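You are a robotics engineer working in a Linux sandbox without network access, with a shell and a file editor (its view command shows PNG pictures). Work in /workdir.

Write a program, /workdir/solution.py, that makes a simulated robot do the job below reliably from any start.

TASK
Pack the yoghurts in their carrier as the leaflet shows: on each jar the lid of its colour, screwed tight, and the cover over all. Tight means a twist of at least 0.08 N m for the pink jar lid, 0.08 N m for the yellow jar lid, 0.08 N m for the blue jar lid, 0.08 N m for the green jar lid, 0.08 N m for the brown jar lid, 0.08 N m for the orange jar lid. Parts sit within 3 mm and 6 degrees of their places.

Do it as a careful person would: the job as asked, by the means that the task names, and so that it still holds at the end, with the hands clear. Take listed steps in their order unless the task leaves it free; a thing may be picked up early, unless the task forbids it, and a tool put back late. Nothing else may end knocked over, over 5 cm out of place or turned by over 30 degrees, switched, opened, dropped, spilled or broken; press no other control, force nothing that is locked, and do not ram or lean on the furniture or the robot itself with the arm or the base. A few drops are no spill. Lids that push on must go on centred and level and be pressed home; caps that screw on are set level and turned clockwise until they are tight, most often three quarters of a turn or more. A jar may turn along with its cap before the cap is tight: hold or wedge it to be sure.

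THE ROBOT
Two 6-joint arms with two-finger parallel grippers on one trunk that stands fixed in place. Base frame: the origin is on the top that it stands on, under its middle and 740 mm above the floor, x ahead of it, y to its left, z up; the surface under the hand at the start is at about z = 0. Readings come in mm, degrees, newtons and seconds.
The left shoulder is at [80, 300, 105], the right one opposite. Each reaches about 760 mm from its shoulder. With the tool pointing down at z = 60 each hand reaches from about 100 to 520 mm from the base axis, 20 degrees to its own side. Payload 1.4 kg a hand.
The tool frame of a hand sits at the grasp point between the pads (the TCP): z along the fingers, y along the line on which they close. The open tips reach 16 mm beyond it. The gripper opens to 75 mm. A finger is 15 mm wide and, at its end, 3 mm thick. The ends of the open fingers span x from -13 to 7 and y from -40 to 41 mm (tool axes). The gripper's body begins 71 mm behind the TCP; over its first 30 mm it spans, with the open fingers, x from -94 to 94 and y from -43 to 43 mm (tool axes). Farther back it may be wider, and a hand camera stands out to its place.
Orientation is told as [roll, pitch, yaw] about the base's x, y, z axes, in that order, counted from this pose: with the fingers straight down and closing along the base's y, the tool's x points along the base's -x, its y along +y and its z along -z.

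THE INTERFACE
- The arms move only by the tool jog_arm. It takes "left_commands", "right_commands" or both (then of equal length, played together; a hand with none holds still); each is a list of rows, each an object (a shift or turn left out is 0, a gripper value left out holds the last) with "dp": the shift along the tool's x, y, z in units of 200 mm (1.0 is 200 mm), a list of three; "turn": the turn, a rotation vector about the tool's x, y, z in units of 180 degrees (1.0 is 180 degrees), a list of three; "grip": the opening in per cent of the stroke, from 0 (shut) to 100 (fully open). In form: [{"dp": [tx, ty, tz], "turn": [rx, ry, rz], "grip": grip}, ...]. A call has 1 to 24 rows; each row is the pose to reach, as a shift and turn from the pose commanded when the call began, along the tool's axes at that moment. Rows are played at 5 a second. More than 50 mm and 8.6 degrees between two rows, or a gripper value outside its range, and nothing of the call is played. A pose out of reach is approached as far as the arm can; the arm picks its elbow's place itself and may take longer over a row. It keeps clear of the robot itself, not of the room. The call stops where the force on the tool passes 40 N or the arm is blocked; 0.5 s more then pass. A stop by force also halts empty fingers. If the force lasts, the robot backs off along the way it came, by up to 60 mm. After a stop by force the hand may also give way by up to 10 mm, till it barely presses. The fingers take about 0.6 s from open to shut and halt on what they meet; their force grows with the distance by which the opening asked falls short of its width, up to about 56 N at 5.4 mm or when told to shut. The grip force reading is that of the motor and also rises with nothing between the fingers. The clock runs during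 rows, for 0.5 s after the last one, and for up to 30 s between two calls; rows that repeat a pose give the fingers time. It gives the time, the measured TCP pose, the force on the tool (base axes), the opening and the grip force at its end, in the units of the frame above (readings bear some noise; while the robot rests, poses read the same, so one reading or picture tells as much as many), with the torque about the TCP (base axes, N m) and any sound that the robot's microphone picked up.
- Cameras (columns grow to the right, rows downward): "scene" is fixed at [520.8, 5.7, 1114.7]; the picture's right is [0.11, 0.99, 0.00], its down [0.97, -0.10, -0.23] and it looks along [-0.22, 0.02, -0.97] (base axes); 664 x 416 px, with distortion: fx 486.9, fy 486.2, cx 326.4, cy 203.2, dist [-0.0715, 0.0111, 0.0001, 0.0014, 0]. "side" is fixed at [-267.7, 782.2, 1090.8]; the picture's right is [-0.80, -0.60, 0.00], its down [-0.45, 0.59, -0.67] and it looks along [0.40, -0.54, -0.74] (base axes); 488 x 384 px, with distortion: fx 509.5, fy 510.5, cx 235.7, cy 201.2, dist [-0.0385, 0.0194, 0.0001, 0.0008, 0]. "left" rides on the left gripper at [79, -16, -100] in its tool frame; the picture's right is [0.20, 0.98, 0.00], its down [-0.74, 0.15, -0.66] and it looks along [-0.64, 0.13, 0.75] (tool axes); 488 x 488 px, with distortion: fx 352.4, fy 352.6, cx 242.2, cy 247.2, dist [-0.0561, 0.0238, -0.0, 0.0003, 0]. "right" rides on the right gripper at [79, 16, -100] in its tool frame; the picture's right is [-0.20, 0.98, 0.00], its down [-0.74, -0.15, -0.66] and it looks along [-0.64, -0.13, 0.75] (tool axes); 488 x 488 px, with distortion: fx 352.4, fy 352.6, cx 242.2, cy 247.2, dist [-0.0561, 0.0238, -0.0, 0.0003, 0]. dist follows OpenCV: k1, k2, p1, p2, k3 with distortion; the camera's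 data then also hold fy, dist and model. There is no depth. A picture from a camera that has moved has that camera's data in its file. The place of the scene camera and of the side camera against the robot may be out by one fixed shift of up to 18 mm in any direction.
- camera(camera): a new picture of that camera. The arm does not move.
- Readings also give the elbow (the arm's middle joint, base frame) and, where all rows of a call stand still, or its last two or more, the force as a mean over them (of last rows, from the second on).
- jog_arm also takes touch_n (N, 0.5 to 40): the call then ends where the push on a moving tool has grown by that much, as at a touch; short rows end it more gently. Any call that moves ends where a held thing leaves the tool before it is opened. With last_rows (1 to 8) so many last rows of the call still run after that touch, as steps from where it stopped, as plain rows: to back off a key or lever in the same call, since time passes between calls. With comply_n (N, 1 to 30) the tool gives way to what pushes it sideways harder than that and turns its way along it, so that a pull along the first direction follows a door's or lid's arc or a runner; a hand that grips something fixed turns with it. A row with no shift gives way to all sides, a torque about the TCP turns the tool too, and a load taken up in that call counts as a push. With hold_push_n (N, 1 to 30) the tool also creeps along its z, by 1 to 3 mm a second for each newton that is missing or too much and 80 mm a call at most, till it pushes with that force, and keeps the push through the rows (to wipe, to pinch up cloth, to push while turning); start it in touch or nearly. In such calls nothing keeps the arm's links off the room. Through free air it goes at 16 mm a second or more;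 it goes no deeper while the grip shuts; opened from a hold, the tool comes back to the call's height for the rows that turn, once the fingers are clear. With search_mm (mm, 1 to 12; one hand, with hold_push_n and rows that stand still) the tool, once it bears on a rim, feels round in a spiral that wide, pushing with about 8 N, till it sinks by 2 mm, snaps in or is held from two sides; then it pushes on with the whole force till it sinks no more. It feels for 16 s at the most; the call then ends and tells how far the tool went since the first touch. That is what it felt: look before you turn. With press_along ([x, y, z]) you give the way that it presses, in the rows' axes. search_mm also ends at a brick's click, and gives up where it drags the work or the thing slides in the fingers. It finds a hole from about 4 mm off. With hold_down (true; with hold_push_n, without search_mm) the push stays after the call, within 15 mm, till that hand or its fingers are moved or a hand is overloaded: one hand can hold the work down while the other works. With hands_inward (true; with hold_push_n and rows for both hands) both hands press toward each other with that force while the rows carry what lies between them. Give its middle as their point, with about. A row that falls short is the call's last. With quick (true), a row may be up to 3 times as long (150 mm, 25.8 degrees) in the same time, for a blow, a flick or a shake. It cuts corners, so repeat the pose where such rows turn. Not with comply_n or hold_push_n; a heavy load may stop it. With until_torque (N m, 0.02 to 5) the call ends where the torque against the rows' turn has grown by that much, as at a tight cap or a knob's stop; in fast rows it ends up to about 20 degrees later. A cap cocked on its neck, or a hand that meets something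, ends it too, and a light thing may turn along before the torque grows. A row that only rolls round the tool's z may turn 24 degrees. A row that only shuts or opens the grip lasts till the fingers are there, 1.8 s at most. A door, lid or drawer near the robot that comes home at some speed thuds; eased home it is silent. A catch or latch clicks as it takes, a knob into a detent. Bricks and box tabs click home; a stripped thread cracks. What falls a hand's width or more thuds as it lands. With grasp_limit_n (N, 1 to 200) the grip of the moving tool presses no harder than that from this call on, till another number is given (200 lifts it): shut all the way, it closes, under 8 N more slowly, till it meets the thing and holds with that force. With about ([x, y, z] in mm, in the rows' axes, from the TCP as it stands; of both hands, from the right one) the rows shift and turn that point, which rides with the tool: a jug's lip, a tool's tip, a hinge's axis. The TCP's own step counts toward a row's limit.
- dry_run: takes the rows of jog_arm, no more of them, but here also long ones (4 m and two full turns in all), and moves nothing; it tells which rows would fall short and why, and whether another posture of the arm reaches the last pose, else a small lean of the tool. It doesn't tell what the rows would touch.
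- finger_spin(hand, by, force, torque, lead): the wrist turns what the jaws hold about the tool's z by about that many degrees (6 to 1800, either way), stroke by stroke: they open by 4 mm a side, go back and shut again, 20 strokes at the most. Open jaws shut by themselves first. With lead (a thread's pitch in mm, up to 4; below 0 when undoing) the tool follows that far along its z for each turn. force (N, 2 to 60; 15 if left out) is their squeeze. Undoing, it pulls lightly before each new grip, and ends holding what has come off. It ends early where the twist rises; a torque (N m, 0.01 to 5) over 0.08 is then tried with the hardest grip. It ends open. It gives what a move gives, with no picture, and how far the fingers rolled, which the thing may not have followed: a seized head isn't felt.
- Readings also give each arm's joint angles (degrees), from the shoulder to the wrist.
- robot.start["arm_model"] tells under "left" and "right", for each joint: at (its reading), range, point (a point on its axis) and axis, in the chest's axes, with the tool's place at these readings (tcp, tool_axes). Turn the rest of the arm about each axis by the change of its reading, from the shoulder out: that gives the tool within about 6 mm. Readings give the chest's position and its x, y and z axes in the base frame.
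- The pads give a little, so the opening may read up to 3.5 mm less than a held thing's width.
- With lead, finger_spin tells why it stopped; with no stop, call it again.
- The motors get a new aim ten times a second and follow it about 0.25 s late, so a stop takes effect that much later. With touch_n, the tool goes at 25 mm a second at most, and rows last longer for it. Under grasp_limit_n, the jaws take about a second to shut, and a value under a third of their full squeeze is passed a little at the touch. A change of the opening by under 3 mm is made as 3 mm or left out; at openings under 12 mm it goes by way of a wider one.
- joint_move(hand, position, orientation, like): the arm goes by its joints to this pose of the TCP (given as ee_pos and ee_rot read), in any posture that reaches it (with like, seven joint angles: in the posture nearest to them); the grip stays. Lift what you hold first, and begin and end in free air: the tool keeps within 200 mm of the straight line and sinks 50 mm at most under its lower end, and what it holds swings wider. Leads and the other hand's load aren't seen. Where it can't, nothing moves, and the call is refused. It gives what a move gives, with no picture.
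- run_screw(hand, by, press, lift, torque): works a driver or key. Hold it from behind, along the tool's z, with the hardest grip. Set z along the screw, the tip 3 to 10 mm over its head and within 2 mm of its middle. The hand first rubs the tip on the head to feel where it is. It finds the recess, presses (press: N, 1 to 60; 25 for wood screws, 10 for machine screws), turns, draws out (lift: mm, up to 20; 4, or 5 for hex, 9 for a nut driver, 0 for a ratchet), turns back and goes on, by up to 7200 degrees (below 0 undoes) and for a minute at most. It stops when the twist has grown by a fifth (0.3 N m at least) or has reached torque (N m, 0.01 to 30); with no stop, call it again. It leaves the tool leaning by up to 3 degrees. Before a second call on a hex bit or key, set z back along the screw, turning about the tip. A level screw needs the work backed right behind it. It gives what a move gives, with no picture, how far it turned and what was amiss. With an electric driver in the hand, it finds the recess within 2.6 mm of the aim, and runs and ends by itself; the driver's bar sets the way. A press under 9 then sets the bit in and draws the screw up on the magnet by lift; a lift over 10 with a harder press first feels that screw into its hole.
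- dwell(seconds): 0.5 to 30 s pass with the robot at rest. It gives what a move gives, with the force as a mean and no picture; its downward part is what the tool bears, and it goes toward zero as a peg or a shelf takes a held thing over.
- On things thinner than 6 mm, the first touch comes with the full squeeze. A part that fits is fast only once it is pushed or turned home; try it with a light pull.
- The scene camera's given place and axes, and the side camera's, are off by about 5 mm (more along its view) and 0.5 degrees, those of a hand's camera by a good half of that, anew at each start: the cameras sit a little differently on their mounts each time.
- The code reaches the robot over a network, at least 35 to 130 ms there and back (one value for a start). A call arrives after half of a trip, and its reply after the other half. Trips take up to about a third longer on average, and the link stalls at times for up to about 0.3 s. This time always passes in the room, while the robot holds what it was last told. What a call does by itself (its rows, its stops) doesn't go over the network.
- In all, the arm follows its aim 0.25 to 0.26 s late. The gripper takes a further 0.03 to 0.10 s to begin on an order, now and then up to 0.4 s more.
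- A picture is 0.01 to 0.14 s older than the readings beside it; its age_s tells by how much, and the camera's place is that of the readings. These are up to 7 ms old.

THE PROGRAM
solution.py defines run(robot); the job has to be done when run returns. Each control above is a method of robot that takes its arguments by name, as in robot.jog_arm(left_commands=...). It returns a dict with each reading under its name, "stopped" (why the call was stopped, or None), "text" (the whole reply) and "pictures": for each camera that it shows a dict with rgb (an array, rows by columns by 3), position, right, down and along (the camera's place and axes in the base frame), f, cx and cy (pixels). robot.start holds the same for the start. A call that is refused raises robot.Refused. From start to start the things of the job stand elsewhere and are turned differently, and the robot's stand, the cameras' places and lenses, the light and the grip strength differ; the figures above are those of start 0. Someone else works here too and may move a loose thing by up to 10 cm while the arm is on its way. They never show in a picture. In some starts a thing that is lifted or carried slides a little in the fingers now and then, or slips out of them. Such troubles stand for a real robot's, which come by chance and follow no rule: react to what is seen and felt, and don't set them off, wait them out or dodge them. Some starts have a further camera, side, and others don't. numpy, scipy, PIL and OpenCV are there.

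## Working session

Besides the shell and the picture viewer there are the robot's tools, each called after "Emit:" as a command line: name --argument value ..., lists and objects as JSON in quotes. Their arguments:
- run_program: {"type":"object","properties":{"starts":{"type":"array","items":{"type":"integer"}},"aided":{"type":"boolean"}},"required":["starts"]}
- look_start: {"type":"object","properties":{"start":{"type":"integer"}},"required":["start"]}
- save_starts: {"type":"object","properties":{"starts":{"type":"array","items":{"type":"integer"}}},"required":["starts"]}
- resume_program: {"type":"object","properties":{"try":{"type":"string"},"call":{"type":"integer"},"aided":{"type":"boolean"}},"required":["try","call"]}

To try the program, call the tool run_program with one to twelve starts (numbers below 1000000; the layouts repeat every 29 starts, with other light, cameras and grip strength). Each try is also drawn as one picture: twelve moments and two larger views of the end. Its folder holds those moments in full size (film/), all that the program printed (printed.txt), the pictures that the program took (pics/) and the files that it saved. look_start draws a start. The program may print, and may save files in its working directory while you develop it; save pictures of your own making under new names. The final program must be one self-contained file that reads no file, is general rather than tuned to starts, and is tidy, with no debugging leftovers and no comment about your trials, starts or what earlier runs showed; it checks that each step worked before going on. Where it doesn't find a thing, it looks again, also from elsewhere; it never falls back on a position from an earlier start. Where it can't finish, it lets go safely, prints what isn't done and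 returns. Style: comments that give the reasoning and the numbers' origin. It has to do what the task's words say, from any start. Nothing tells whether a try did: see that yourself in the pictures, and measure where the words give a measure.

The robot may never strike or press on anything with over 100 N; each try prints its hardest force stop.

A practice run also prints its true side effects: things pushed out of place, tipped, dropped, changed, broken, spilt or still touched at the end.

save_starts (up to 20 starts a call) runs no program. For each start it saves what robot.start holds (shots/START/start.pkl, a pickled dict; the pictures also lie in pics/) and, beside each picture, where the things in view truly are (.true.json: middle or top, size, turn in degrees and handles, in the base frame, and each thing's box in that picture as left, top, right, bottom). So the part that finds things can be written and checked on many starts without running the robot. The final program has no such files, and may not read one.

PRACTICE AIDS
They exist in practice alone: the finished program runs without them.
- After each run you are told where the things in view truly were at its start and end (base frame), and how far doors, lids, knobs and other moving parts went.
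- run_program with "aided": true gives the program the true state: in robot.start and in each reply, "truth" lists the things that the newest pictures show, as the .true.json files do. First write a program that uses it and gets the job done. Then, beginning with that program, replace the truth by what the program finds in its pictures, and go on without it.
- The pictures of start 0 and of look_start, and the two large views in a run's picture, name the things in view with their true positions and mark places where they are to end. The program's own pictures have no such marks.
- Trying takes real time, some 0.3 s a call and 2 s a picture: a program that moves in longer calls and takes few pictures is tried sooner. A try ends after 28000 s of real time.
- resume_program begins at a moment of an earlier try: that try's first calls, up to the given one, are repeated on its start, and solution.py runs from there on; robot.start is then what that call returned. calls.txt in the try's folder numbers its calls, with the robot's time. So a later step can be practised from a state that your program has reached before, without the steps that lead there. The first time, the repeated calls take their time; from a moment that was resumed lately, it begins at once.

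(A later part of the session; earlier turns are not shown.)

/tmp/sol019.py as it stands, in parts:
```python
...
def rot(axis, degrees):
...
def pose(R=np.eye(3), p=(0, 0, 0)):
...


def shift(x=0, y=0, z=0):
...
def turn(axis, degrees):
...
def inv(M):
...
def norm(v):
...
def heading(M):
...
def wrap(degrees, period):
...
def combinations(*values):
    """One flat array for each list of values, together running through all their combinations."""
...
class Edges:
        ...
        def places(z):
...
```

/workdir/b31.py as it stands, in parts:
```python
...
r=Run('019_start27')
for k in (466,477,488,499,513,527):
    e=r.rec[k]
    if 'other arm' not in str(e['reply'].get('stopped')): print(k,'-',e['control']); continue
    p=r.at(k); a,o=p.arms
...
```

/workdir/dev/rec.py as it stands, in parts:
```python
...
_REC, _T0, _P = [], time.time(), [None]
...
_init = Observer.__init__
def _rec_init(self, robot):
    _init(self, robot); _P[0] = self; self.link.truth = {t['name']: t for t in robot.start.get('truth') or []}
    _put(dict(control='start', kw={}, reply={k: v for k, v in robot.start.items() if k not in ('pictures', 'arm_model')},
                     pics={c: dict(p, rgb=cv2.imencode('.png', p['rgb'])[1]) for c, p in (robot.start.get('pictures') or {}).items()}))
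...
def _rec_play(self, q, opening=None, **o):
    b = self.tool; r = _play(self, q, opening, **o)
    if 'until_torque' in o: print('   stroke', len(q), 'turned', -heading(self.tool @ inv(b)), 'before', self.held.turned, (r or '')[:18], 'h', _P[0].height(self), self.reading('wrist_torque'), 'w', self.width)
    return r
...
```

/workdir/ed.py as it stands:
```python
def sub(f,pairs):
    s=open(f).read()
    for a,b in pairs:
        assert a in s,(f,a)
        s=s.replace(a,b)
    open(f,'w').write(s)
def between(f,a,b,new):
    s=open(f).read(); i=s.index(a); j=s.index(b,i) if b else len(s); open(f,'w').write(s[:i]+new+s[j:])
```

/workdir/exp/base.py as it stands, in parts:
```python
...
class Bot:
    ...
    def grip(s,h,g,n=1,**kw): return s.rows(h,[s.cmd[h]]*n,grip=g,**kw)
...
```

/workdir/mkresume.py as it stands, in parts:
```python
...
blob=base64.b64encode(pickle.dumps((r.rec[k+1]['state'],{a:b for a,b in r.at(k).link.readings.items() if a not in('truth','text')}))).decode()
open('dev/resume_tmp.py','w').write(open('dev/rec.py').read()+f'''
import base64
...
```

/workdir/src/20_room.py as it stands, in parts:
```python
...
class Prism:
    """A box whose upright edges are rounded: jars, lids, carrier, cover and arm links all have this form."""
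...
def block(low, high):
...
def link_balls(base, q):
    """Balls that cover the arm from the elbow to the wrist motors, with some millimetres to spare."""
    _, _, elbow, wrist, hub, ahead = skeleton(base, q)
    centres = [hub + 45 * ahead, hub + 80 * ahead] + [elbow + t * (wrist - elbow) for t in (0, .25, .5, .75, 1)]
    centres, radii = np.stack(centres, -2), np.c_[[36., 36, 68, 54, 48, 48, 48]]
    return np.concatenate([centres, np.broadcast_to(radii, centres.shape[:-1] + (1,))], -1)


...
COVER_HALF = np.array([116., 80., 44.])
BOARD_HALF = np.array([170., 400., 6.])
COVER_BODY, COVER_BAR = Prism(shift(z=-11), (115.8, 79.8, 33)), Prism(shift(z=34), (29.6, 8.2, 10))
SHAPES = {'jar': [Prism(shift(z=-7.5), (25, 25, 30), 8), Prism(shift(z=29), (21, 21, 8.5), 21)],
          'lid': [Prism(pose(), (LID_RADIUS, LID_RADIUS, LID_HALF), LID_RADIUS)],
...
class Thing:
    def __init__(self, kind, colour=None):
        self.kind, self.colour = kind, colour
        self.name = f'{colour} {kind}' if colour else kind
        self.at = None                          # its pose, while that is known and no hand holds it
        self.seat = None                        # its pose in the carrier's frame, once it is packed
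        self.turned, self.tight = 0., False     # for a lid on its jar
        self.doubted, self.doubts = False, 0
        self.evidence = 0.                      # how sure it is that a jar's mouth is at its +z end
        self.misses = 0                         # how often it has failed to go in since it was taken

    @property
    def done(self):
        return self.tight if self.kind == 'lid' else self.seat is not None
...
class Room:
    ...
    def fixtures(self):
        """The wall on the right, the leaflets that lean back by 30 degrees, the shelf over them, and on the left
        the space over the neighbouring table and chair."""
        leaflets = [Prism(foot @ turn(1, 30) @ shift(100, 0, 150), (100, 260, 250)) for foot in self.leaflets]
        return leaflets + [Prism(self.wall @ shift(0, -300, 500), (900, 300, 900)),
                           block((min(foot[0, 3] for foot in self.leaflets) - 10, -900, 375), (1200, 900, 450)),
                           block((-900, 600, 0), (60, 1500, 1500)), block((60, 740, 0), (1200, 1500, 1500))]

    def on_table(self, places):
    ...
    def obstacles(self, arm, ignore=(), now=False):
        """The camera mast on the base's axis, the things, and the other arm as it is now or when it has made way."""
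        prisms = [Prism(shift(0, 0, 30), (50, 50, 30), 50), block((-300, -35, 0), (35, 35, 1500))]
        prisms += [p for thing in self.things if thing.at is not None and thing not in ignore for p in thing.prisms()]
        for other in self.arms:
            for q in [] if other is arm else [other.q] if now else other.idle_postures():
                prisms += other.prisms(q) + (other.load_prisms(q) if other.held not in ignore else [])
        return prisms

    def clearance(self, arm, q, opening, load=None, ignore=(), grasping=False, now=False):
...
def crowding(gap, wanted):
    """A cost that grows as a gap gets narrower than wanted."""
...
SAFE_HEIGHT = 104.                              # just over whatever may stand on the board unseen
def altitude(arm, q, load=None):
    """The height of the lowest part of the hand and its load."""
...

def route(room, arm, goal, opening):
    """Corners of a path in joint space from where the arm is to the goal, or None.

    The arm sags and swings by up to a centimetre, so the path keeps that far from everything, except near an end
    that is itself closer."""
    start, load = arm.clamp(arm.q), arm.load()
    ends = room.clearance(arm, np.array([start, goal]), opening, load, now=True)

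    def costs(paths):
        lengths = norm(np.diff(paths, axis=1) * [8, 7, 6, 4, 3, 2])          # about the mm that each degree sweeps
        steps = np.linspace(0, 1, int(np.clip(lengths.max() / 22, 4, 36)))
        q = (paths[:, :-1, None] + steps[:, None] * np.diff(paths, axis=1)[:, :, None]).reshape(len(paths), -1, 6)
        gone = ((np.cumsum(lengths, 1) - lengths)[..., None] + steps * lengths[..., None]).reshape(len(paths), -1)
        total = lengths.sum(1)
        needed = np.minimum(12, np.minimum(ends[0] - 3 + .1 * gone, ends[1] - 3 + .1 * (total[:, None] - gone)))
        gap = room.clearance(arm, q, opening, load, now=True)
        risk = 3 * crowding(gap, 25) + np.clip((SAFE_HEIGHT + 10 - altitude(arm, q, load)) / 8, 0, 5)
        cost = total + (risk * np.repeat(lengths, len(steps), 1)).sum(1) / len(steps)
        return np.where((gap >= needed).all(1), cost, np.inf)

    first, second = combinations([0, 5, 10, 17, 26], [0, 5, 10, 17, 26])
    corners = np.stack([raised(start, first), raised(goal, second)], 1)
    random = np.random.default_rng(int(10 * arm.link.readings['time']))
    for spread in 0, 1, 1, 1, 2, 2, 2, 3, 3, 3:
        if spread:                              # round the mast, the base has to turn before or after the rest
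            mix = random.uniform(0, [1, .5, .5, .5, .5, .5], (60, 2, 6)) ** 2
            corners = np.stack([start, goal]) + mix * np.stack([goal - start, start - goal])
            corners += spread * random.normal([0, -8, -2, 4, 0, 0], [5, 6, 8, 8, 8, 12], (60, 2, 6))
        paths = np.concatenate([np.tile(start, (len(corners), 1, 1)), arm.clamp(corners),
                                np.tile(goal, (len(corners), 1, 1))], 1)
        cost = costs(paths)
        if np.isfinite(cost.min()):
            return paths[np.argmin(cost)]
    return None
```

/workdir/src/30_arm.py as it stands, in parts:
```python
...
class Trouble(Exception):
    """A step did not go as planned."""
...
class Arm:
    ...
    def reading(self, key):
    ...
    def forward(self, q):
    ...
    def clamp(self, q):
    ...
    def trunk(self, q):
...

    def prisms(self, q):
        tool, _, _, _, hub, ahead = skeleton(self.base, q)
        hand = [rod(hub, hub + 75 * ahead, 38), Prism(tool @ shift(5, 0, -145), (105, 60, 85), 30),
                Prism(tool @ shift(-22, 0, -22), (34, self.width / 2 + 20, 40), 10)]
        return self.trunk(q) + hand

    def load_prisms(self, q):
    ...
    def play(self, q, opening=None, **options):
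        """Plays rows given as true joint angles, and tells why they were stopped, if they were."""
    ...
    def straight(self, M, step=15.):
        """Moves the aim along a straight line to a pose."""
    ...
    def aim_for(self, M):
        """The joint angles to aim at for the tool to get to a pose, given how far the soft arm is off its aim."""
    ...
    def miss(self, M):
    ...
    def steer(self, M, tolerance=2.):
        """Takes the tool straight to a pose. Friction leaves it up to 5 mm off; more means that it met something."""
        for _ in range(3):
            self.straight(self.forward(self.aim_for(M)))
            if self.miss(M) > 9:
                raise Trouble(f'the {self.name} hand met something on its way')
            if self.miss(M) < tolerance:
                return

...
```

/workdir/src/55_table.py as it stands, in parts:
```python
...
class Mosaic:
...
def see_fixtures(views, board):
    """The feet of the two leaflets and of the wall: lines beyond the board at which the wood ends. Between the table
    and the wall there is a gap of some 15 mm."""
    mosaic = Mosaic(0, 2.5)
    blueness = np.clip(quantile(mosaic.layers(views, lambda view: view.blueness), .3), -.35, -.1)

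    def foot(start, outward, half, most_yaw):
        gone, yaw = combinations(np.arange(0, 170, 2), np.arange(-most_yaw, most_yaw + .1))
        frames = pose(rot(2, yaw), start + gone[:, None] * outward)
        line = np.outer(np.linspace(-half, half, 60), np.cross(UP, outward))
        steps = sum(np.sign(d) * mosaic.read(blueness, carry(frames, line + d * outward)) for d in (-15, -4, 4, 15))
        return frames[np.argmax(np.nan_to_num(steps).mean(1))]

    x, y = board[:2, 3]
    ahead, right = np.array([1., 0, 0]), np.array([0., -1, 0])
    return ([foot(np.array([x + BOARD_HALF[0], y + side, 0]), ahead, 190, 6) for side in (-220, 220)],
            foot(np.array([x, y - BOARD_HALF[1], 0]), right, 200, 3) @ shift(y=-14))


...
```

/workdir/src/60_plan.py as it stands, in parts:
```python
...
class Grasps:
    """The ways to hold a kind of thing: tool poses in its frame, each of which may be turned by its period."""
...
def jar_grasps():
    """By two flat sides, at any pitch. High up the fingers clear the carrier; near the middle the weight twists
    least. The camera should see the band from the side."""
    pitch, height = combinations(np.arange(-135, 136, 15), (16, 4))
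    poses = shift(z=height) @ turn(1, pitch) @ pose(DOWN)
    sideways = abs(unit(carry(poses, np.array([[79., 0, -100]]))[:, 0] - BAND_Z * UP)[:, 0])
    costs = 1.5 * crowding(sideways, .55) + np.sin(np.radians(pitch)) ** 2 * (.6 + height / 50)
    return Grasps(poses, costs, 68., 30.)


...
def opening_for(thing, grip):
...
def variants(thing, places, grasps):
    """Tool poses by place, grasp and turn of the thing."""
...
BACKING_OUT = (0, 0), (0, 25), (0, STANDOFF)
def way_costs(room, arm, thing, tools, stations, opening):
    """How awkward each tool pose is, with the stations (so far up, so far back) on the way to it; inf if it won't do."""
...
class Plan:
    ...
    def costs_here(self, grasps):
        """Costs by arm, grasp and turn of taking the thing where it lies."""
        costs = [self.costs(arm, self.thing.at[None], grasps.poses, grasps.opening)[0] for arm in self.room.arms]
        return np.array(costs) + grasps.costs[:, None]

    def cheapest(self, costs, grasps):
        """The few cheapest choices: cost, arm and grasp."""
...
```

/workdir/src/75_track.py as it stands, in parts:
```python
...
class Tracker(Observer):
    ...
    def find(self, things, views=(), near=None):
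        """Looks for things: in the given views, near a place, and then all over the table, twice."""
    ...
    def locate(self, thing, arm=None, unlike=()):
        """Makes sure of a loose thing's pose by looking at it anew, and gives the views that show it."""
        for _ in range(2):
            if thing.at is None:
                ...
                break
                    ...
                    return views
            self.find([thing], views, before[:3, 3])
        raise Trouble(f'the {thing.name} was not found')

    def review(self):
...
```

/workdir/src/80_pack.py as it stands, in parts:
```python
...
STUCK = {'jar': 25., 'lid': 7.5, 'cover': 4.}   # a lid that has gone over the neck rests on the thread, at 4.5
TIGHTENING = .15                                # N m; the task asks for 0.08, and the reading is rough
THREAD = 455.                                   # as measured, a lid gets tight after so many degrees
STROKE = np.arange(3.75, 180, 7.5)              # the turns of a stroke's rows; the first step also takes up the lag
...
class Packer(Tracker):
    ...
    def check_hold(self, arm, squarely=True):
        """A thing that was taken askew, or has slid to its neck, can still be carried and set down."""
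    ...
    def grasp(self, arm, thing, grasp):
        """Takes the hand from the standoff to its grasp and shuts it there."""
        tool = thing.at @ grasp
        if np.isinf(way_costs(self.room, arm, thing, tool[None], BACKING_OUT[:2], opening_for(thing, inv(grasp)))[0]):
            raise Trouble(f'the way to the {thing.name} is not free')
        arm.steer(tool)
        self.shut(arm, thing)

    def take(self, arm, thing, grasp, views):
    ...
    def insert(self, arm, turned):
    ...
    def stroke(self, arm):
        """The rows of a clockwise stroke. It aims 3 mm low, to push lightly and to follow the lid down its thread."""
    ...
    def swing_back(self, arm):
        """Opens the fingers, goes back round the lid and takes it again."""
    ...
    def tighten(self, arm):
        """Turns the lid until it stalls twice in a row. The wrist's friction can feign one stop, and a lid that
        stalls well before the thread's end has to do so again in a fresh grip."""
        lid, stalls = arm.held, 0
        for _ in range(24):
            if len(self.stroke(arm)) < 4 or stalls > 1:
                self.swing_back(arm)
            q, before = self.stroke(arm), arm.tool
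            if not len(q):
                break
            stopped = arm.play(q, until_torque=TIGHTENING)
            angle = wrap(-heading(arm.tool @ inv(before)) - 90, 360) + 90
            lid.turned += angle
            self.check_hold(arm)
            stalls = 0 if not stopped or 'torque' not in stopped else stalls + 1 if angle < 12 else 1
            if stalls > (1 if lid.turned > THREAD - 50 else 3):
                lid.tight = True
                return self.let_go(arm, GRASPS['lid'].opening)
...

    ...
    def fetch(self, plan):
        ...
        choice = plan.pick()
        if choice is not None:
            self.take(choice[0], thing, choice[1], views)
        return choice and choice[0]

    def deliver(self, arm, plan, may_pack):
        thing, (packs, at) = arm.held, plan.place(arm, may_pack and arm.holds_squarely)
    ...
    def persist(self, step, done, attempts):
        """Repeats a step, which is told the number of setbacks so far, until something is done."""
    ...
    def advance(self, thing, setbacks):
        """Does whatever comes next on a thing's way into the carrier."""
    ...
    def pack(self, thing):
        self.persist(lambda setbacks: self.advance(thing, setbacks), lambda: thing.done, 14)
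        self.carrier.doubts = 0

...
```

```bash
cd /workdir && sed -i "s/str(e\['reply'\].get('stopped'))/e['reply']['text']/; s/for k in (466,477,488,499,513,527)/for k in (466,489,526)/" b31.py && python3 b31.py; grep -n "held\b\|\.failed" src/75_track.py | head; cat src/50_pots.py
```

```text
466 None 2
    [-82.  32.  95.   6.  14. -20.] 7.0 prism 5 ball 1
    [-81.  33.  95.   5.  14. -20.] 7.0 prism 5 ball 1
489 None 2
    [-81.  33.  94.   5.  13. -20.] 6.0 prism 5 ball 1
    [-81.  33.  94.   5.  13. -20.] 5.0 prism 5 ball 1
526 None 2
    [-81.  33.  95.   5.  14. -20.] 7.0 prism 5 ball 1
    [-81.  33.  95.   6.  13. -20.] 6.0 prism 5 ball 1
12:        return prisms + [prism for arm in self.arms if arm.held not in but for prism in arm.load_prisms(arm.q)]
87:    def track_held(self, view):
88:        """Updates the pose of the held lid or jar in the hand, where it may have slid or swung between the pads."""
89:        arm, thing = view.arm, view.arm.held
90:        across, play = (thing.side_held(arm.grip), 1.5) if arm.holds_squarely else (arm.grip[1, :3], 8)
104:            at, share = refit(thing, view.tool @ grip, [view], between_pads, reaches=reaches, held=True)
122:        if norm(untwist(inv(grip) @ arm.grip)[:5]) > 3:         # the prior has held it back


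# ---------------------------------------------------------------- seeing lids and jars
# A lid is seen by its colour. The glass of a jar hardly shows, so a jar is seen by its label band. Both are a loop
# round their z axis, the lid's closed by two faces.

BAND_Z = 5.2                                    # the band's middle lies this far above the jar's


def matt(cosine):
    """1 where a lid's flat face shows its colour, 0 where it is seen at such a slant that it only gleams."""
    return np.clip((abs(cosine) - .25) / .15, 0, 1)


class Loop:
    def __init__(self, half, corner, half_height, closed):
        self.half_height = half_height
        flat, arc = 2 * (half - corner), np.pi / 2 * corner
        quarter, gone = combinations(range(4), (np.arange(14) + .5) / 14 * (flat + arc))
        self.normals = rot(2, 90 * quarter + np.degrees(np.maximum(gone - flat, 0) / corner))[..., 0]
        sides = rot(2, 90 * quarter)
        self.ring = flat / 2 * sides[..., 0] + (np.minimum(gone, flat) - flat / 2)[:, None] * sides[..., 1]
        self.ring += corner * self.normals
        # The skin: points, and their normals made as long as the area that each stands for. The rows miss the text.
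        area = (flat + arc) / 7 * half_height / 2
        skin = [(self.ring[k % 2::2] + z * half_height * UP, area * self.normals[k % 2::2])
                for k, z in enumerate((-.8, -.4, .4, .8))]
        for end in (UP, -UP) if closed else ():
            skin.append((half * sunflower(50) + half_height * end, np.tile(np.pi * half ** 2 / 50 * end, (50, 1))))
        self.points, self.areas = (np.concatenate(part) for part in zip(*skin))

    def overlap(self, poses, view, colour):
        """For each pose the area (mm2) that would show in the view, and how much of that has the colour."""
        way = unit(carry(inv(poses), view.at[None, :3, 3]) - self.points)
        pixels = view.project(carry(poses, self.points))
        shown = np.maximum((way * self.areas).sum(-1), 0) * sample(view.free, pixels)
        shown *= np.where(self.areas[:, 2] == 0, 1, matt(way[..., 2]))
        return shown.sum(-1), (shown * sample(view.colour(colour), pixels)).sum(-1)

    def rim(self, end, at, view, least):
        """The part of the upper (end 1) or lower rim where the side faces the camera."""
        ring = self.ring + end * self.half_height * UP
        keep = facing(at, view, ring, self.normals) > least
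        return ring[keep], np.cross(self.normals[keep], UP), np.tile(-end * UP, (keep.sum(), 1))

    def flanks(self, at, view):
        """The two lines at which the side turns away from the camera."""
        side = facing(at, view, self.ring, self.normals)
        k = np.flatnonzero((side > 0) != (np.roll(side, 1) > 0))
        k = np.repeat(k - (abs(side[k - 1]) < abs(side[k])), 4)
        heights = np.resize([-.75, -.45, .45, .75], len(k)) * self.half_height
        return self.ring[k] + np.outer(heights, UP), np.tile(UP, (len(k), 1)), -self.normals[k]


def sunflower(count):
    """Points spread evenly over the unit disc."""
    k = np.arange(count) + .5
    return rot(2, 137.5 * k)[..., 0] * np.sqrt(k / count)[:, None]


LID, BAND = Loop(23.7, 23.7, 7.7, True), Loop(25., 10., 10.4, False)      # as fitted to pictures
LOOPS = {'lid': LID, 'jar': BAND}
SIDES = {'lid': Loop(23.75, 23.75, 7.9, False), 'jar': BAND}                # for held things; a lid's face may gleam


def loop_outline(kind, colour, held=False):
    def band(at, view):
        return [Edges(*part, view.colour(colour), .06, sharp=True)
                for part in (BAND.rim(1, at, view, .2), BAND.rim(-1, at, view, .2), BAND.flanks(at, view))]

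    def lid(at, view):
        """The ribbed side mirrors what is round it, so it is the flat face that counts most. Close by, in the hand,
        the flanks tell the distance."""
        loop, cosine = (SIDES if held else LOOPS)['lid'], facing(at, view, np.zeros(3), UP)[0]
        end, image = np.copysign(1, cosine), view.colour(colour)
        ring = loop.ring + end * loop.half_height * UP
        far = facing(at, view, ring, loop.normals) <= .1
        face = image if matt(cosine) > .7 else view.free
        if held:
            face = view.likeness(view.project(carry(at, ring * (.4, .4, 1))))
        return [Edges(ring[far], np.cross(loop.normals[far], UP), -loop.normals[far], face, .06, sharp=True),
                Edges(*loop.rim(end, at, view, .1), image, .06, sharp=True),
                Edges(*loop.rim(-end, at, view, .1), image, .06, .5, sharp=True),
                Edges(*loop.flanks(at, view), image, .06, .7 if held else .5, sharp=not held)]

    return lid if kind == 'lid' else band


def colour_round(places, view, colour):
    """The area (mm2) of this colour that shows within 42 mm of each place, and the share of that disc in sight."""
    way = unit(places - view.at[:3, 3])
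    across = unit(np.cross(way, view.at[:3, 0]))
    disc = 42 * sunflower(160)
    pixels = view.project(places[:, None] + disc[:, :1] * across[:, None] + disc[:, 1:2] * np.cross(way, across)[:, None])
    free = sample(view.free, pixels)
    return np.pi * 42 ** 2 * (free * sample(view.colour(colour), pixels)).mean(1), free.mean(1)


def patches(view, colour):
    """The rays through the middles of the patches of a colour that are large enough for a lid or a band."""
    mask = cv2.morphologyEx((view.colour(colour) * view.free > .5).astype(np.uint8), cv2.MORPH_OPEN, np.ones((3, 3)))
    _, _, stats, middles = cv2.connectedComponentsWithStats(mask)
    if len(middles) < 2:
        return np.zeros((0, 3))
    distance = norm(view.on_level(middles[1:], 30) - view.at[:3, 3])
    large = (stats[1:, cv2.CC_STAT_AREA] * (distance / view.focal[0]) ** 2 > 130) & (distance < 650)
    return unit(view.rays(middles[1:]))[large]


def sharpness(view, places):
    return np.minimum(1, 300 / norm(places - view.at[:3, 3])) ** 2


def colour_places(views, colour, room, known):
    """Yields places on the table where the views show this colour, the most agreed on first.

    Each patch is put at the height at which most other views have a patch too. That weeds out the leaflets'
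    pictures. Patches in line with a yielded place, or with one of the known things (which may grow), are spent."""
    found = [(k, ray) for k, view in enumerate(views) for ray in patches(view, colour) if ray[2] < -.2]
    if not found:
        return
    owner, rays = (np.array(part) for part in zip(*found))
    eyes, z = np.array([views[k].at[:3, 3] for k in owner]), np.arange(10., 200, 10)
    places = eyes[:, None] + rays[:, None] * ((z - eyes[:, 2:]) / rays[:, 2:])[..., None]
    votes = np.tile(-abs(z - 35) / 400, (len(rays), 1))
    for k, view in enumerate(views):
        off_ray = norm(np.cross(places[:, :, None] - view.at[:3, 3], rays[owner == k])).min(-1, initial=1e3)
        hit = np.exp(-.5 * (off_ray / 14) ** 2)
        votes += sharpness(view, places[:, 3:4]) * (hit - .3 * (1 - hit) * sample(view.free, view.project(places)))
    places, votes = places[np.arange(len(rays)), votes.argmax(1)], votes.max(1)
    votes[~room.on_table(places) | (places[:, 2] > 115)] = 0
    for _ in range(5):
        for thing in known():
            votes[norm(np.cross(thing.at[:3, 3] - eyes, rays)) < 38] = 0
        if votes.max() <= .1:
            return
        place = places[np.argmax(votes)]
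        yield place
        votes[norm(np.cross(place - eyes, rays)) < 28] = 0


def agreement(kind, colour, at, views):
    """How well a loop at this pose and the colour near it cover each other, from 0 to 1, and the area (mm2) that
    this rests on."""
    both = either = 0
    for view in views:
        shown, coloured = LOOPS[kind].overlap(at, view, colour)
        weight = sharpness(view, at[:3, 3])
        both += 2 * weight * coloured
        either += weight * (shown + colour_round(at[None, :3, 3], view, colour)[0][0])
    return both / max(either, 1), either / 2


def search_loop(kind, colour, place, views):
    """The loop's pose near a place, by breeding poses: those that cover most colour and least else live on."""
    random = np.random.default_rng(0)

    def jiggled(poses, mm, degrees):
        turns = Rotation.from_rotvec(random.normal(0, degrees, (len(poses), 3)), degrees=True).as_matrix()
        return poses @ pose(turns, random.normal(0, mm, (len(poses), 3)))

    poses = np.r_[jiggled(np.tile(pose(p=place), (150, 1, 1)), 7, 10) @ turn(2, random.uniform(0, 90, 150)),
                  jiggled(np.tile(pose(p=place), (450 if kind == 'jar' else 50, 1, 1)), 7, 90)]
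    for size in 1, .8, .6, .5, .4, .3, .2, .15:
        gain = 0
        for view in views:
            shown, coloured = LOOPS[kind].overlap(poses, view, colour)
            nearer = norm(place - view.at[:3, 3]) / norm(poses[:, :3, 3] - view.at[:3, 3])
            gain += sharpness(view, place) * nearer ** 2 * (coloured - .5 * shown)
        best = poses[np.argsort(-gain)[:int(6 + 24 * size)]]
        poses = np.r_[best, jiggled(np.resize(best, (180, 4, 4)), 5 * size, 14 * size)]
    return best[0]


def best_views(views, place, colour, count=6):
    """The views that show a place best, the very best last."""
    worth = []
    for view in views:
        area, share = colour_round(place[None], view, colour)
        worth.append(share[0] ** 2 * np.clip(area[0] / 600, .2, 1) * (300 / norm(place - view.at[:3, 3])) ** 2)
    return [views[k] for k in np.argsort(worth)[-count:] if worth[k] > .03]


YOGHURT_TINTS = {'pink': (.18, .06), 'yellow': (.05, -.27), 'blue': (.04, .15),
                 'green': (-.04, -.23), 'brown': (.2, -.18), 'orange': (.17, -.25)}


def mouth_up(colour, band, views):
    """How much more the pictures look as if the jar's mouth lay along the band's +z than along its -z.

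    On one side of the band there is yoghurt. On the other there is the neck, whose glass makes things greener."""
    body = np.array(combinations((-18, -6, 6, 18), (-18, -6, 6, 18), (-20, -26, -32, -36))).T
    neck = 12 * sunflower(20) + 28 * UP
    evidence = 0
    for view, end in itertools.product(views, (1, -1)):
        pixels = view.project(carry(band, np.r_[body, neck] * end))
        counts = sample(view.free, pixels) * (1 - sample(view.colour(colour), pixels))
        tints = sample(view.tint, pixels)
        unlike = np.minimum(norm(tints - YOGHURT_TINTS[colour]), .2)
        unlike[len(body):] = np.clip(tints[len(body):].sum(1) / 2, -.15, .05)
        evidence -= end * np.average(unlike, weights=counts + 1e-6) * sharpness(view, band[:3, 3])
    return evidence / len(views)


def fit_lid(colour, guess, views):
    """An outline alone leaves a lid's tilt open, so the fit starts from several and the best supported one wins."""
    place = pose(p=guess[:3, 3])
    starts = [place, guess] + [place @ turn(2, way) @ turn(0, 22) for way in range(0, 360, 60)]
    fits = [snap(at, views, loop_outline('lid', colour), (4, 3, 2, 1, 1)) for at in starts]
    at, support = max(fits, key=lambda fit: 2 * fit[1][:, 0].sum() - fit[1][:, 1].sum())
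    return (at if at[2, 2] > 0 else at @ turn(0, 180)), support


def fit_jar(colour, band, views):
    """The jar's pose from a guess at its band's, with the mouth taken to be the higher end."""
    band, support = snap(band, views, loop_outline('jar', colour), (4, 3, 2, 1, 1))
    at = band @ shift(z=-BAND_Z)
    return (at if at[2, 2] > 0 else upended(at)), support


def upended(at):
    """The other pose of a jar that has its band in the same place."""
    return at @ shift(z=2 * BAND_Z) @ turn(0, 180)


def loop_pose(thing, at):
    return at @ shift(z=BAND_Z) if thing.kind == 'jar' else at


def merit(thing, at, support, views):
    """From 0 to 1; true fits reach 0.4 to 0.9, and a lid's shape on a jar or a jar's on a lid mostly under 0.3."""
    cover, area = agreement(thing.kind, thing.colour, loop_pose(thing, at), views)
    on_steps, seen = support.sum(0)
    return cover * on_steps / (seen + 15) * area / (area + 150) * (-5 < at[2, 3] < 140)


def find_pot(thing, place, views):
    """The merit and the pose of a lid or jar near a place."""
    chosen = best_views(views, place, thing.colour)
    guess = search_loop(thing.kind, thing.colour, place, chosen) if chosen else None
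    if guess is None or agreement(thing.kind, thing.colour, guess, chosen)[0] < .45:
        return 0, None
    chosen = best_views(views, guess[:3, 3], thing.colour)
    at, support = (fit_lid if thing.kind == 'lid' else fit_jar)(thing.colour, guess, chosen)
    return merit(thing, at, support, chosen), at


def outline_of(thing, held=False):
    """The outline of a lid, a jar or the cover, in the thing's own frame."""
    if thing.kind == 'cover':
        return cover_outline
    outline = loop_outline(thing.kind, thing.colour, held)
    return lambda at, view: moved_edges(outline, at, loop_pose(thing, pose()), view)


def moved_edges(outline, at, within, view):
    """The edges of a shape that sits within another one."""
    parts = outline(at @ within, view)
    for edges in parts:
        edges.points = carry(within, edges.points)
        edges.along, edges.inward = edges.along @ within[:3, :3].T, edges.inward @ within[:3, :3].T
    return parts


def refit(thing, at, views, prior=None, prisms=(), reaches=(8, 6, 5, 4, 3, 2, 1, 1), held=False):
    """Refines a pose that is nearly right. Also gives the share of the outline that the last view bears out."""
    at, support = snap(at, views, outline_of(thing, held), reaches, prior, prisms)
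    return at, support[-1, 0] / (support[-1, 1] + 6)
```

```bash
cd /workdir && cp -r src src_v2 && cat > /tmp/e1.py <<'E'
import sys; sys.path.insert(0,'/workdir')
from ed import *
sub('src/20_room.py',[
('''    """Balls that cover the arm from the elbow to the wrist motors, with some millimetres to spare."""''',
 '''    """Balls that cover the arm from the elbow's bracket to the wrist motors, with some millimetres to spare."""'''),
('np.c_[[36., 36, 68, 54, 48, 48, 48]]','np.c_[[36., 36, 84, 62, 54, 48, 48]]'),
('''        self.misses = 0                         # how often it has failed to go in since it was taken
''','''        self.misses = 0                         # how often it has failed to go in since it was taken
        self.losses = 0                         # how often the whole table was searched for it in vain
        self.tried = []                         # the arms and tool poses with which taking it has failed
'''),
('''        """The wall on the right, the leaflets that lean back by 30 degrees, the shelf over them, and on the left
        the space over the neighbouring table and chair."""
        leaflets = [Prism(foot @ turn(1, 30) @ shift(100, 0, 150), (100, 260, 250)) for foot in self.leaflets]
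        return leaflets + [Prism(self.wall @ shift(0, -300, 500), (900, 300, 900)),
                           block((min(foot[0, 3] for foot in self.leaflets) - 10, -900, 375), (1200, 900, 450)),
                           block((-900, 600, 0), (60, 1500, 1500)), block((60, 740, 0), (1200, 1500, 1500))]
''','''        """The leaflets that lean back by 30 degrees, the wall on the right, the shelf over the leaflets with its two
        side panels, and on the left the space over the neighbouring table and chair, as measured in pictures."""
        leaflets = [Prism(foot @ turn(1, 30) @ shift(100, 0, 150), (100, 260, 250)) for foot in self.leaflets]
        front, right = min(foot[0, 3] for foot in self.leaflets), self.wall[1, 3]
        return leaflets + [Prism(self.wall @ shift(0, -300, 500), (900, 300, 900)),
                           block((front - 10, -900, 370), (1200, 900, 900)),
                           block((front + 10, -900, 0), (1200, right + 50, 400)),
                           block((front + 10, right + TABLE_WIDTH - 30, 0), (1200, 900, 400)),
                           block((-900, 600, 0), (60, 1500, 1500)), block((60, 740, 0), (1200, 1500, 1500))]
'''),
('''BOARD_HALF = np.array([170., 400., 6.])
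''','''BOARD_HALF = np.array([170., 400., 6.])
TABLE_WIDTH = 925.                              # from the wall to the table's open edge on the left
'''),
('''        """The camera mast on the base's axis, the things, and the other arm as it is now or when it has made way."""
''','''        """The camera mast on the base's axis, the things, and the other arm as it is now or when it has made way.
        The robot refuses to bring its hands close to each other, so an idle hand gets a wide berth."""
'''),
('''                prisms += other.prisms(q) + (other.load_prisms(q) if other.held not in ignore else [])
        return prisms
''','''                prisms += other.prisms(q, 0 if other.has_cover else 20)
                prisms += other.load_prisms(q) if other.held not in ignore else []
        return prisms

    def hazard(self, places):
        """How bad each place is for losing a load: it could bounce off a loose thing, or roll off the open edge."""
        risk = crowding(self.wall[1, 3] + TABLE_WIDTH - places[..., 1], 260)
        for thing in self.things:
            if thing.at is not None and thing.seat is None and thing.kind in ('jar', 'lid'):
                risk += crowding(norm(places[..., :2] - thing.at[:2, 3]), 120 if thing.kind == 'jar' else 70)
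        return risk
'''),
('''        risk = 3 * crowding(gap, 25) + np.clip((SAFE_HEIGHT + 10 - altitude(arm, q, load)) / 8, 0, 5)
''','''        over = altitude(arm, q, load) - SAFE_HEIGHT - 10
        risk = 3 * crowding(gap, 25) + np.clip(-over / 8, 0, 5)
        if arm.held:                            # a load goes no higher than it has to, and over free ground
            risk += np.maximum(over, 0) / 40 + 6 * room.hazard((arm.forward(q) @ arm.grip)[..., :3, 3])
'''),
('''    first, second = combinations([0, 5, 10, 17, 26], [0, 5, 10, 17, 26])
''','''    def cheapest(corners):
        paths = np.concatenate([np.tile(start, (len(corners), 1, 1)), arm.clamp(corners),
                                np.tile(goal, (len(corners), 1, 1))], 1)
        cost = costs(paths)
        return paths[np.argmin(cost)] if np.isfinite(cost.min()) else None

    first, second = combinations([0, 5, 10, 17, 26], [0, 5, 10, 17, 26])
'''),
('''        paths = np.concatenate([np.tile(start, (len(corners), 1, 1)), arm.clamp(corners),
                                np.tile(goal, (len(corners), 1, 1))], 1)
        cost = costs(paths)
        if np.isfinite(cost.min()):
            return paths[np.argmin(cost)]
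    return None
''','''        path = cheapest(corners)
        if path is not None:
            break
    for spread in (1, 1, .5, .5) if path is not None and arm.held and abs(goal - start).max() > 15 else ():
        changes = random.normal(0, spread, (50, 2, 4)) @ DETOURS
        better = cheapest(path[1:3] + np.r_[np.zeros((1, 2, 6)), changes])
        path = path if better is None else better
    return path
'''),
('''def route(room, arm, goal, opening):''','''DETOURS = np.array([[10, 0, 0, 0, 0, 0], [0, 7, -9, 2, 0, 0], [0, -2, -2, 3, 0, 0], [0, 0, 0, 4, 0, 0]])    # aside, out, up


def route(room, arm, goal, opening):'''),
])
sub('src/30_arm.py',[
('''    def prisms(self, q):''','''    def prisms(self, q, berth=0):'''),
('''        return self.trunk(q) + hand
''','''        return self.trunk(q) + [Prism(part.at, part.half + berth, part.radius + berth) for part in hand]
'''),
('''        """Takes the tool straight to a pose. Friction leaves it up to 5 mm off; more means that it met something."""
        for _ in range(3):
            self.straight(self.forward(self.aim_for(M)))
            if self.miss(M) > 9:''','''        """Takes the tool straight to a pose. Friction leaves it up to 6 mm off its aim, so twice that off the pose
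        where a joint turns round. If it stays that far off, it has met something."""
        for most in 14, 9, 9:
            self.straight(self.forward(self.aim_for(M)))
            if self.miss(M) > most:'''),
])
sub('src/55_table.py',[
('''    """The feet of the two leaflets and of the wall: lines beyond the board at which the wood ends. Between the table
    and the wall there is a gap of some 15 mm."""''','''    """The feet of the two leaflets and of the wall: lines beyond the board at which the wood ends. Between the table
    and the wall there is a gap of some 15 mm. The lines are square to each other, so all three tell the wall's way."""'''),
('''    return ([foot(np.array([x + BOARD_HALF[0], y + side, 0]), ahead, 190, 6) for side in (-220, 220)],
            foot(np.array([x, y - BOARD_HALF[1], 0]), right, 200, 3) @ shift(y=-14))
''','''    leaflets = [foot(np.array([x + BOARD_HALF[0], y + side, 0]), ahead, 190, 6) for side in (-220, 220)]
    wall = foot(np.array([x, y - BOARD_HALF[1], 0]), right, 200, 3)
    return leaflets, pose(rot(2, np.median([heading(line) for line in (*leaflets, wall)])), wall[:3, 3] + 14 * right)
'''),
])
sub('src/60_plan.py',[
('return Grasps(poses, costs, 68., 30.)','return Grasps(poses, costs, 68., 45.)'),
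('''        """Costs by arm, grasp and turn of taking the thing where it lies."""
        costs = [self.costs(arm, self.thing.at[None], grasps.poses, grasps.opening)[0] for arm in self.room.arms]
        return np.array(costs) + grasps.costs[:, None]
''','''        """Costs by arm, grasp and turn of taking the thing where it lies. What is like a failed try costs more."""
        arms, tools = self.room.arms, variants(self.thing, self.thing.at[None], grasps.poses)[0]
        costs = np.array([way_costs(self.room, arm, self.thing, tools, BACKING_OUT, grasps.opening) for arm in arms])
        for arm, tool in self.thing.tried:
            unlike = ((tools - tool)[..., :3, :] / [.6, .6, .6, 30]) ** 2
            costs[arms.index(arm)] += 1.5 * np.exp(-unlike.sum((-1, -2)))
        return costs + grasps.costs[:, None]
'''),
])
sub('src/75_track.py',[
('''            self.find([thing], views, before[:3, 3])
        raise Trouble''','''            self.find([thing], views, before[:3, 3])
        thing.losses += 1
        raise Trouble'''),
])
sub('src/80_pack.py',[
('''TIGHTENING = .15                                # N m; the task asks for 0.08, and the reading is rough
''','''STALL = .15                                     # N m; a stroke stops when the torque has grown by this much
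FIRM = .17                                      # N m; the 0.08 that the task asks for, plus the wrist's own friction
'''),
('''        """Takes the hand from the standoff to its grasp and shuts it there."""
        tool = thing.at @ grasp
        if np.isinf(way_costs(self.room, arm, thing, tool[None], BACKING_OUT[:2], opening_for(thing, inv(grasp)))[0]):
            raise Trouble(f'the way to the {thing.name} is not free')
        arm.steer(tool)
''','''        """Takes the hand from the standoff to its grasp and shuts it there. The last look may have shown that there
        is less room than was planned for, and then the grasp gives way a little."""
        aside, back, pitch = changes = combinations((0, -3, 3), (0, 2), (0, -5, 5))
        tools = thing.at @ grasp @ shift(0, aside, -back) @ turn(1, pitch)
        costs = way_costs(self.room, arm, thing, tools, BACKING_OUT[:2], opening_for(thing, inv(grasp)))
        if np.isinf(costs.min()):
            raise Trouble(f'the way to the {thing.name} is not free')
        arm.steer(tools[np.argmin(costs + 1.2 * np.count_nonzero(changes, 0))])
'''),
('''        """Turns the lid until it stalls twice in a row. The wrist's friction can feign one stop, and a lid that
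        stalls well before the thread's end has to do so again in a fresh grip."""
        lid, stalls = arm.held, 0
        for _ in range(24):
            if len(self.stroke(arm)) < 4 or stalls > 1:
                self.swing_back(arm)
            q, before = self.stroke(arm), arm.tool
            if not len(q):
                break
            stopped = arm.play(q, until_torque=TIGHTENING)
            angle = wrap(-heading(arm.tool @ inv(before)) - 90, 360) + 90
            lid.turned += angle
            self.check_hold(arm)
            stalls = 0 if not stopped or 'torque' not in stopped else stalls + 1 if angle < 12 else 1
            if stalls > (1 if lid.turned > THREAD - 50 else 3):
''','''        """Turns the lid until it resists firmly at the end of two strokes in a row. The wrist's friction can feign a
        stop, so only short strokes that run to their end count. They can't harm the thread, as the pads slip at about
        0.25 N m. A lid that resists well before the thread's end has to do so again in a fresh grip."""
        lid, firm, stopped = arm.held, 0, None
        for _ in range(30):
            short = stopped or firm
            if len(self.stroke(arm)) < (2 if short else 4) or firm == 2:
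                self.swing_back(arm)
            q, before = self.stroke(arm), arm.tool
            if len(q) < 2:
                break
            stopped = arm.play(q[[0, 1, 1]] if short else q, **{} if short else {'until_torque': STALL})
            lid.turned += wrap(-heading(arm.tool @ inv(before)) - 90, 360) + 90
            self.check_hold(arm)
            firm = firm + 1 if not stopped and arm.reading('wrist_torque')[2] > FIRM else 0
            if firm > (1 if lid.turned > THREAD - 30 else 3):
'''),
('''        if choice is not None:
            self.take(choice[0], thing, choice[1], views)
''','''        if choice is not None:
            thing.tried.append((choice[0], thing.at @ choice[1]))
            self.take(choice[0], thing, choice[1], views)
            thing.tried.clear()
'''),
('''        self.persist(lambda setbacks: self.advance(thing, setbacks), lambda: thing.done, 14)
''','''        thing.losses = 0
        self.persist(lambda setbacks: self.advance(thing, setbacks), lambda: thing.done or thing.losses > 1, 14)
'''),
])
E
python3 /tmp/e1.py && ./build.sh
```

```text
2670 solution.py
```

```bash
cd /workdir && python3 - <<'E'
from ed import *
sub('src/80_pack.py',[("stopped = arm.play(q[[0, 1, 1]] if short else q, **{} if short else {'until_torque': STALL})","stopped = arm.play(q[[0, 1, 1]]) if short else arm.play(q, until_torque=STALL)")])
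sub('dev/rec.py',[("if 'until_torque' in o: print","if self.link.tag.endswith('tighten') and self.held: print"),("    _init(self, robot); _P[0] = self;","    _init(self, robot); _P[0] = self; self.link.tag = '';")])
sub('mock.py',[("        s.n+=1\n","        s.n+=1\n        for h in s.cmd: s.r[h+'_wrist_torque']=[0,0,.3*(s.turned>450)]\n")])
E
cat mkposes.py; python3 mkposes.py runs/019_start3 runs/019_start5 runs/019_start17 runs/019_start23 runs/019_start27 2>&1 | tail -3; (timeout 550 python3 mock.py 0 1 2 3 4 5 > o1.txt 2>&1 &) ; timeout 550 python3 mock.py 17 23 27 28 11 25 > o2.txt 2>&1; sleep 5; cat o1.txt o2.txt
```

```text
from dl import *
P=pickle.load(open('poses.pkl','rb')) if os.path.exists('poses.pkl') else {}
for d in sys.argv[1:]:
    R=Run('./'+d); n=int(d.split('start')[1])%29
    k=[k for k,e in enumerate(R.rec) if k and 'survey' not in e.get('tag','survey')][0]
    st=R.rec[k]['state']; P[n]={a:v[0] for a,v in st['things'].items() if v[0] is not None}; P[n]['room']=st['room']
    print(n,k,len(P[n]))
pickle.dump(P,open('poses.pkl','wb'))
17 78 15
23 70 15
27 72 15
0 pi:l15 ye:r15 bl:l30 gr:r45 br:r15 or:r0 pi:r40 ye:r30 bl:r20 gr:r40 br:r20 or:r10 C:l30 | 13s
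1 pi:l15 ye:r30 bl:l45 gr:r45 br:l15 or:r75~12>(315,-218,t90)r60 pi:l40 ye:r30 bl:r20 gr:r40 br:r40 or:l30 C:l30 | 17s
2 pi:l0 ye:r15 bl:r15 gr:r90~15>(302,-180,t90)r45 br:l45>(252,220,t0)l0 or:r15 pi:l40 ye:r20 bl:r50>(265,-192,t0)r20 gr:l30 br:r20 or:r0>(228,-205,t0)r10 C:l24 | 19s
3 pi:l15 ye:r45 bl:l45 gr:r45 br:l15 or:r0 pi:l40 ye:r0>(165,-68,t0)l20 bl:r20 gr:r50>(228,-142,t0)l30 br:r50>(278,-243,t0)r20 or:r10 C:l30 | 17s
4 pi:l0 ye:r90>(265,-218,t90)r60 bl:l15 gr:l45 br:l0 or:l119~12>(290,-205,t90)r60 pi:l20 ye:r40 bl:r16~12>(215,-180,t0)r20 gr:r30 br:r20 or:r10 C:l30 | 18s
5 pi:l0 ye:r45 bl:l15 gr:r15 br:l15 or:r60 pi:l20 ye:l10[ room to turn the yellow lid] bl:r40 gr:r40 br:r20 or:l30 C:l24 | 19s
17 pi:l0 ye:l45 bl:l30 gr:r45 br:l15 or:r75>(252,-330,t90)r60 pi:l10 ye:l40 bl:l40 gr:r30 br:r40 or:l40 C:l30 | 22s
23 pi:l0 ye:r60 bl:l15 gr:r60 br:l15 or:r90~12>(240,-230,t90)r60 pi:r20 ye:l20 bl:r30 gr:r10[o room to turn the green lid] br:r40 or:r20 C:l24 | 16s
27 pi:l0 ye:r45 bl:l15 gr:r15 br:l60~30>(265,195,t0)l15 or:r30 pi:r40 ye:l10 bl:r10>(165,-68,t0)l20 gr:r40 br:r30 or:l30 C:l30 | 19s
28 pi:l15 ye:r45 bl:r45 gr:r45 br:l15 or:r75~15>(478,-155,t90)r60 pi:l30 ye:l20 bl:l40 gr:r40 br:r20 or:r10>(165,-130,t0)r20 C:l30 | 15s
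11 pi:l15 ye:r30 bl:l30 gr:r105~32>(252,-255,t90)r60 br:l90>(252,370,t90)l45 or:r0 pi:r50>(228,170,t0)l20 ye:l20 bl:r20 gr:r30 br:r50>(278,-168,t0)l20 or:r10 C:l30 | 19s
25 pi:l75~15>(265,195,t90)l45 ye:r45 bl:l105>(265,195,t90)l45 gr:r75>(252,-42,t90)l60 br:l15 or:r15 pi:r40 ye:l30 bl:r10>(165,-5,t0)r30 gr:r30 br:r20 or:r20 C:l30 | 24s
```

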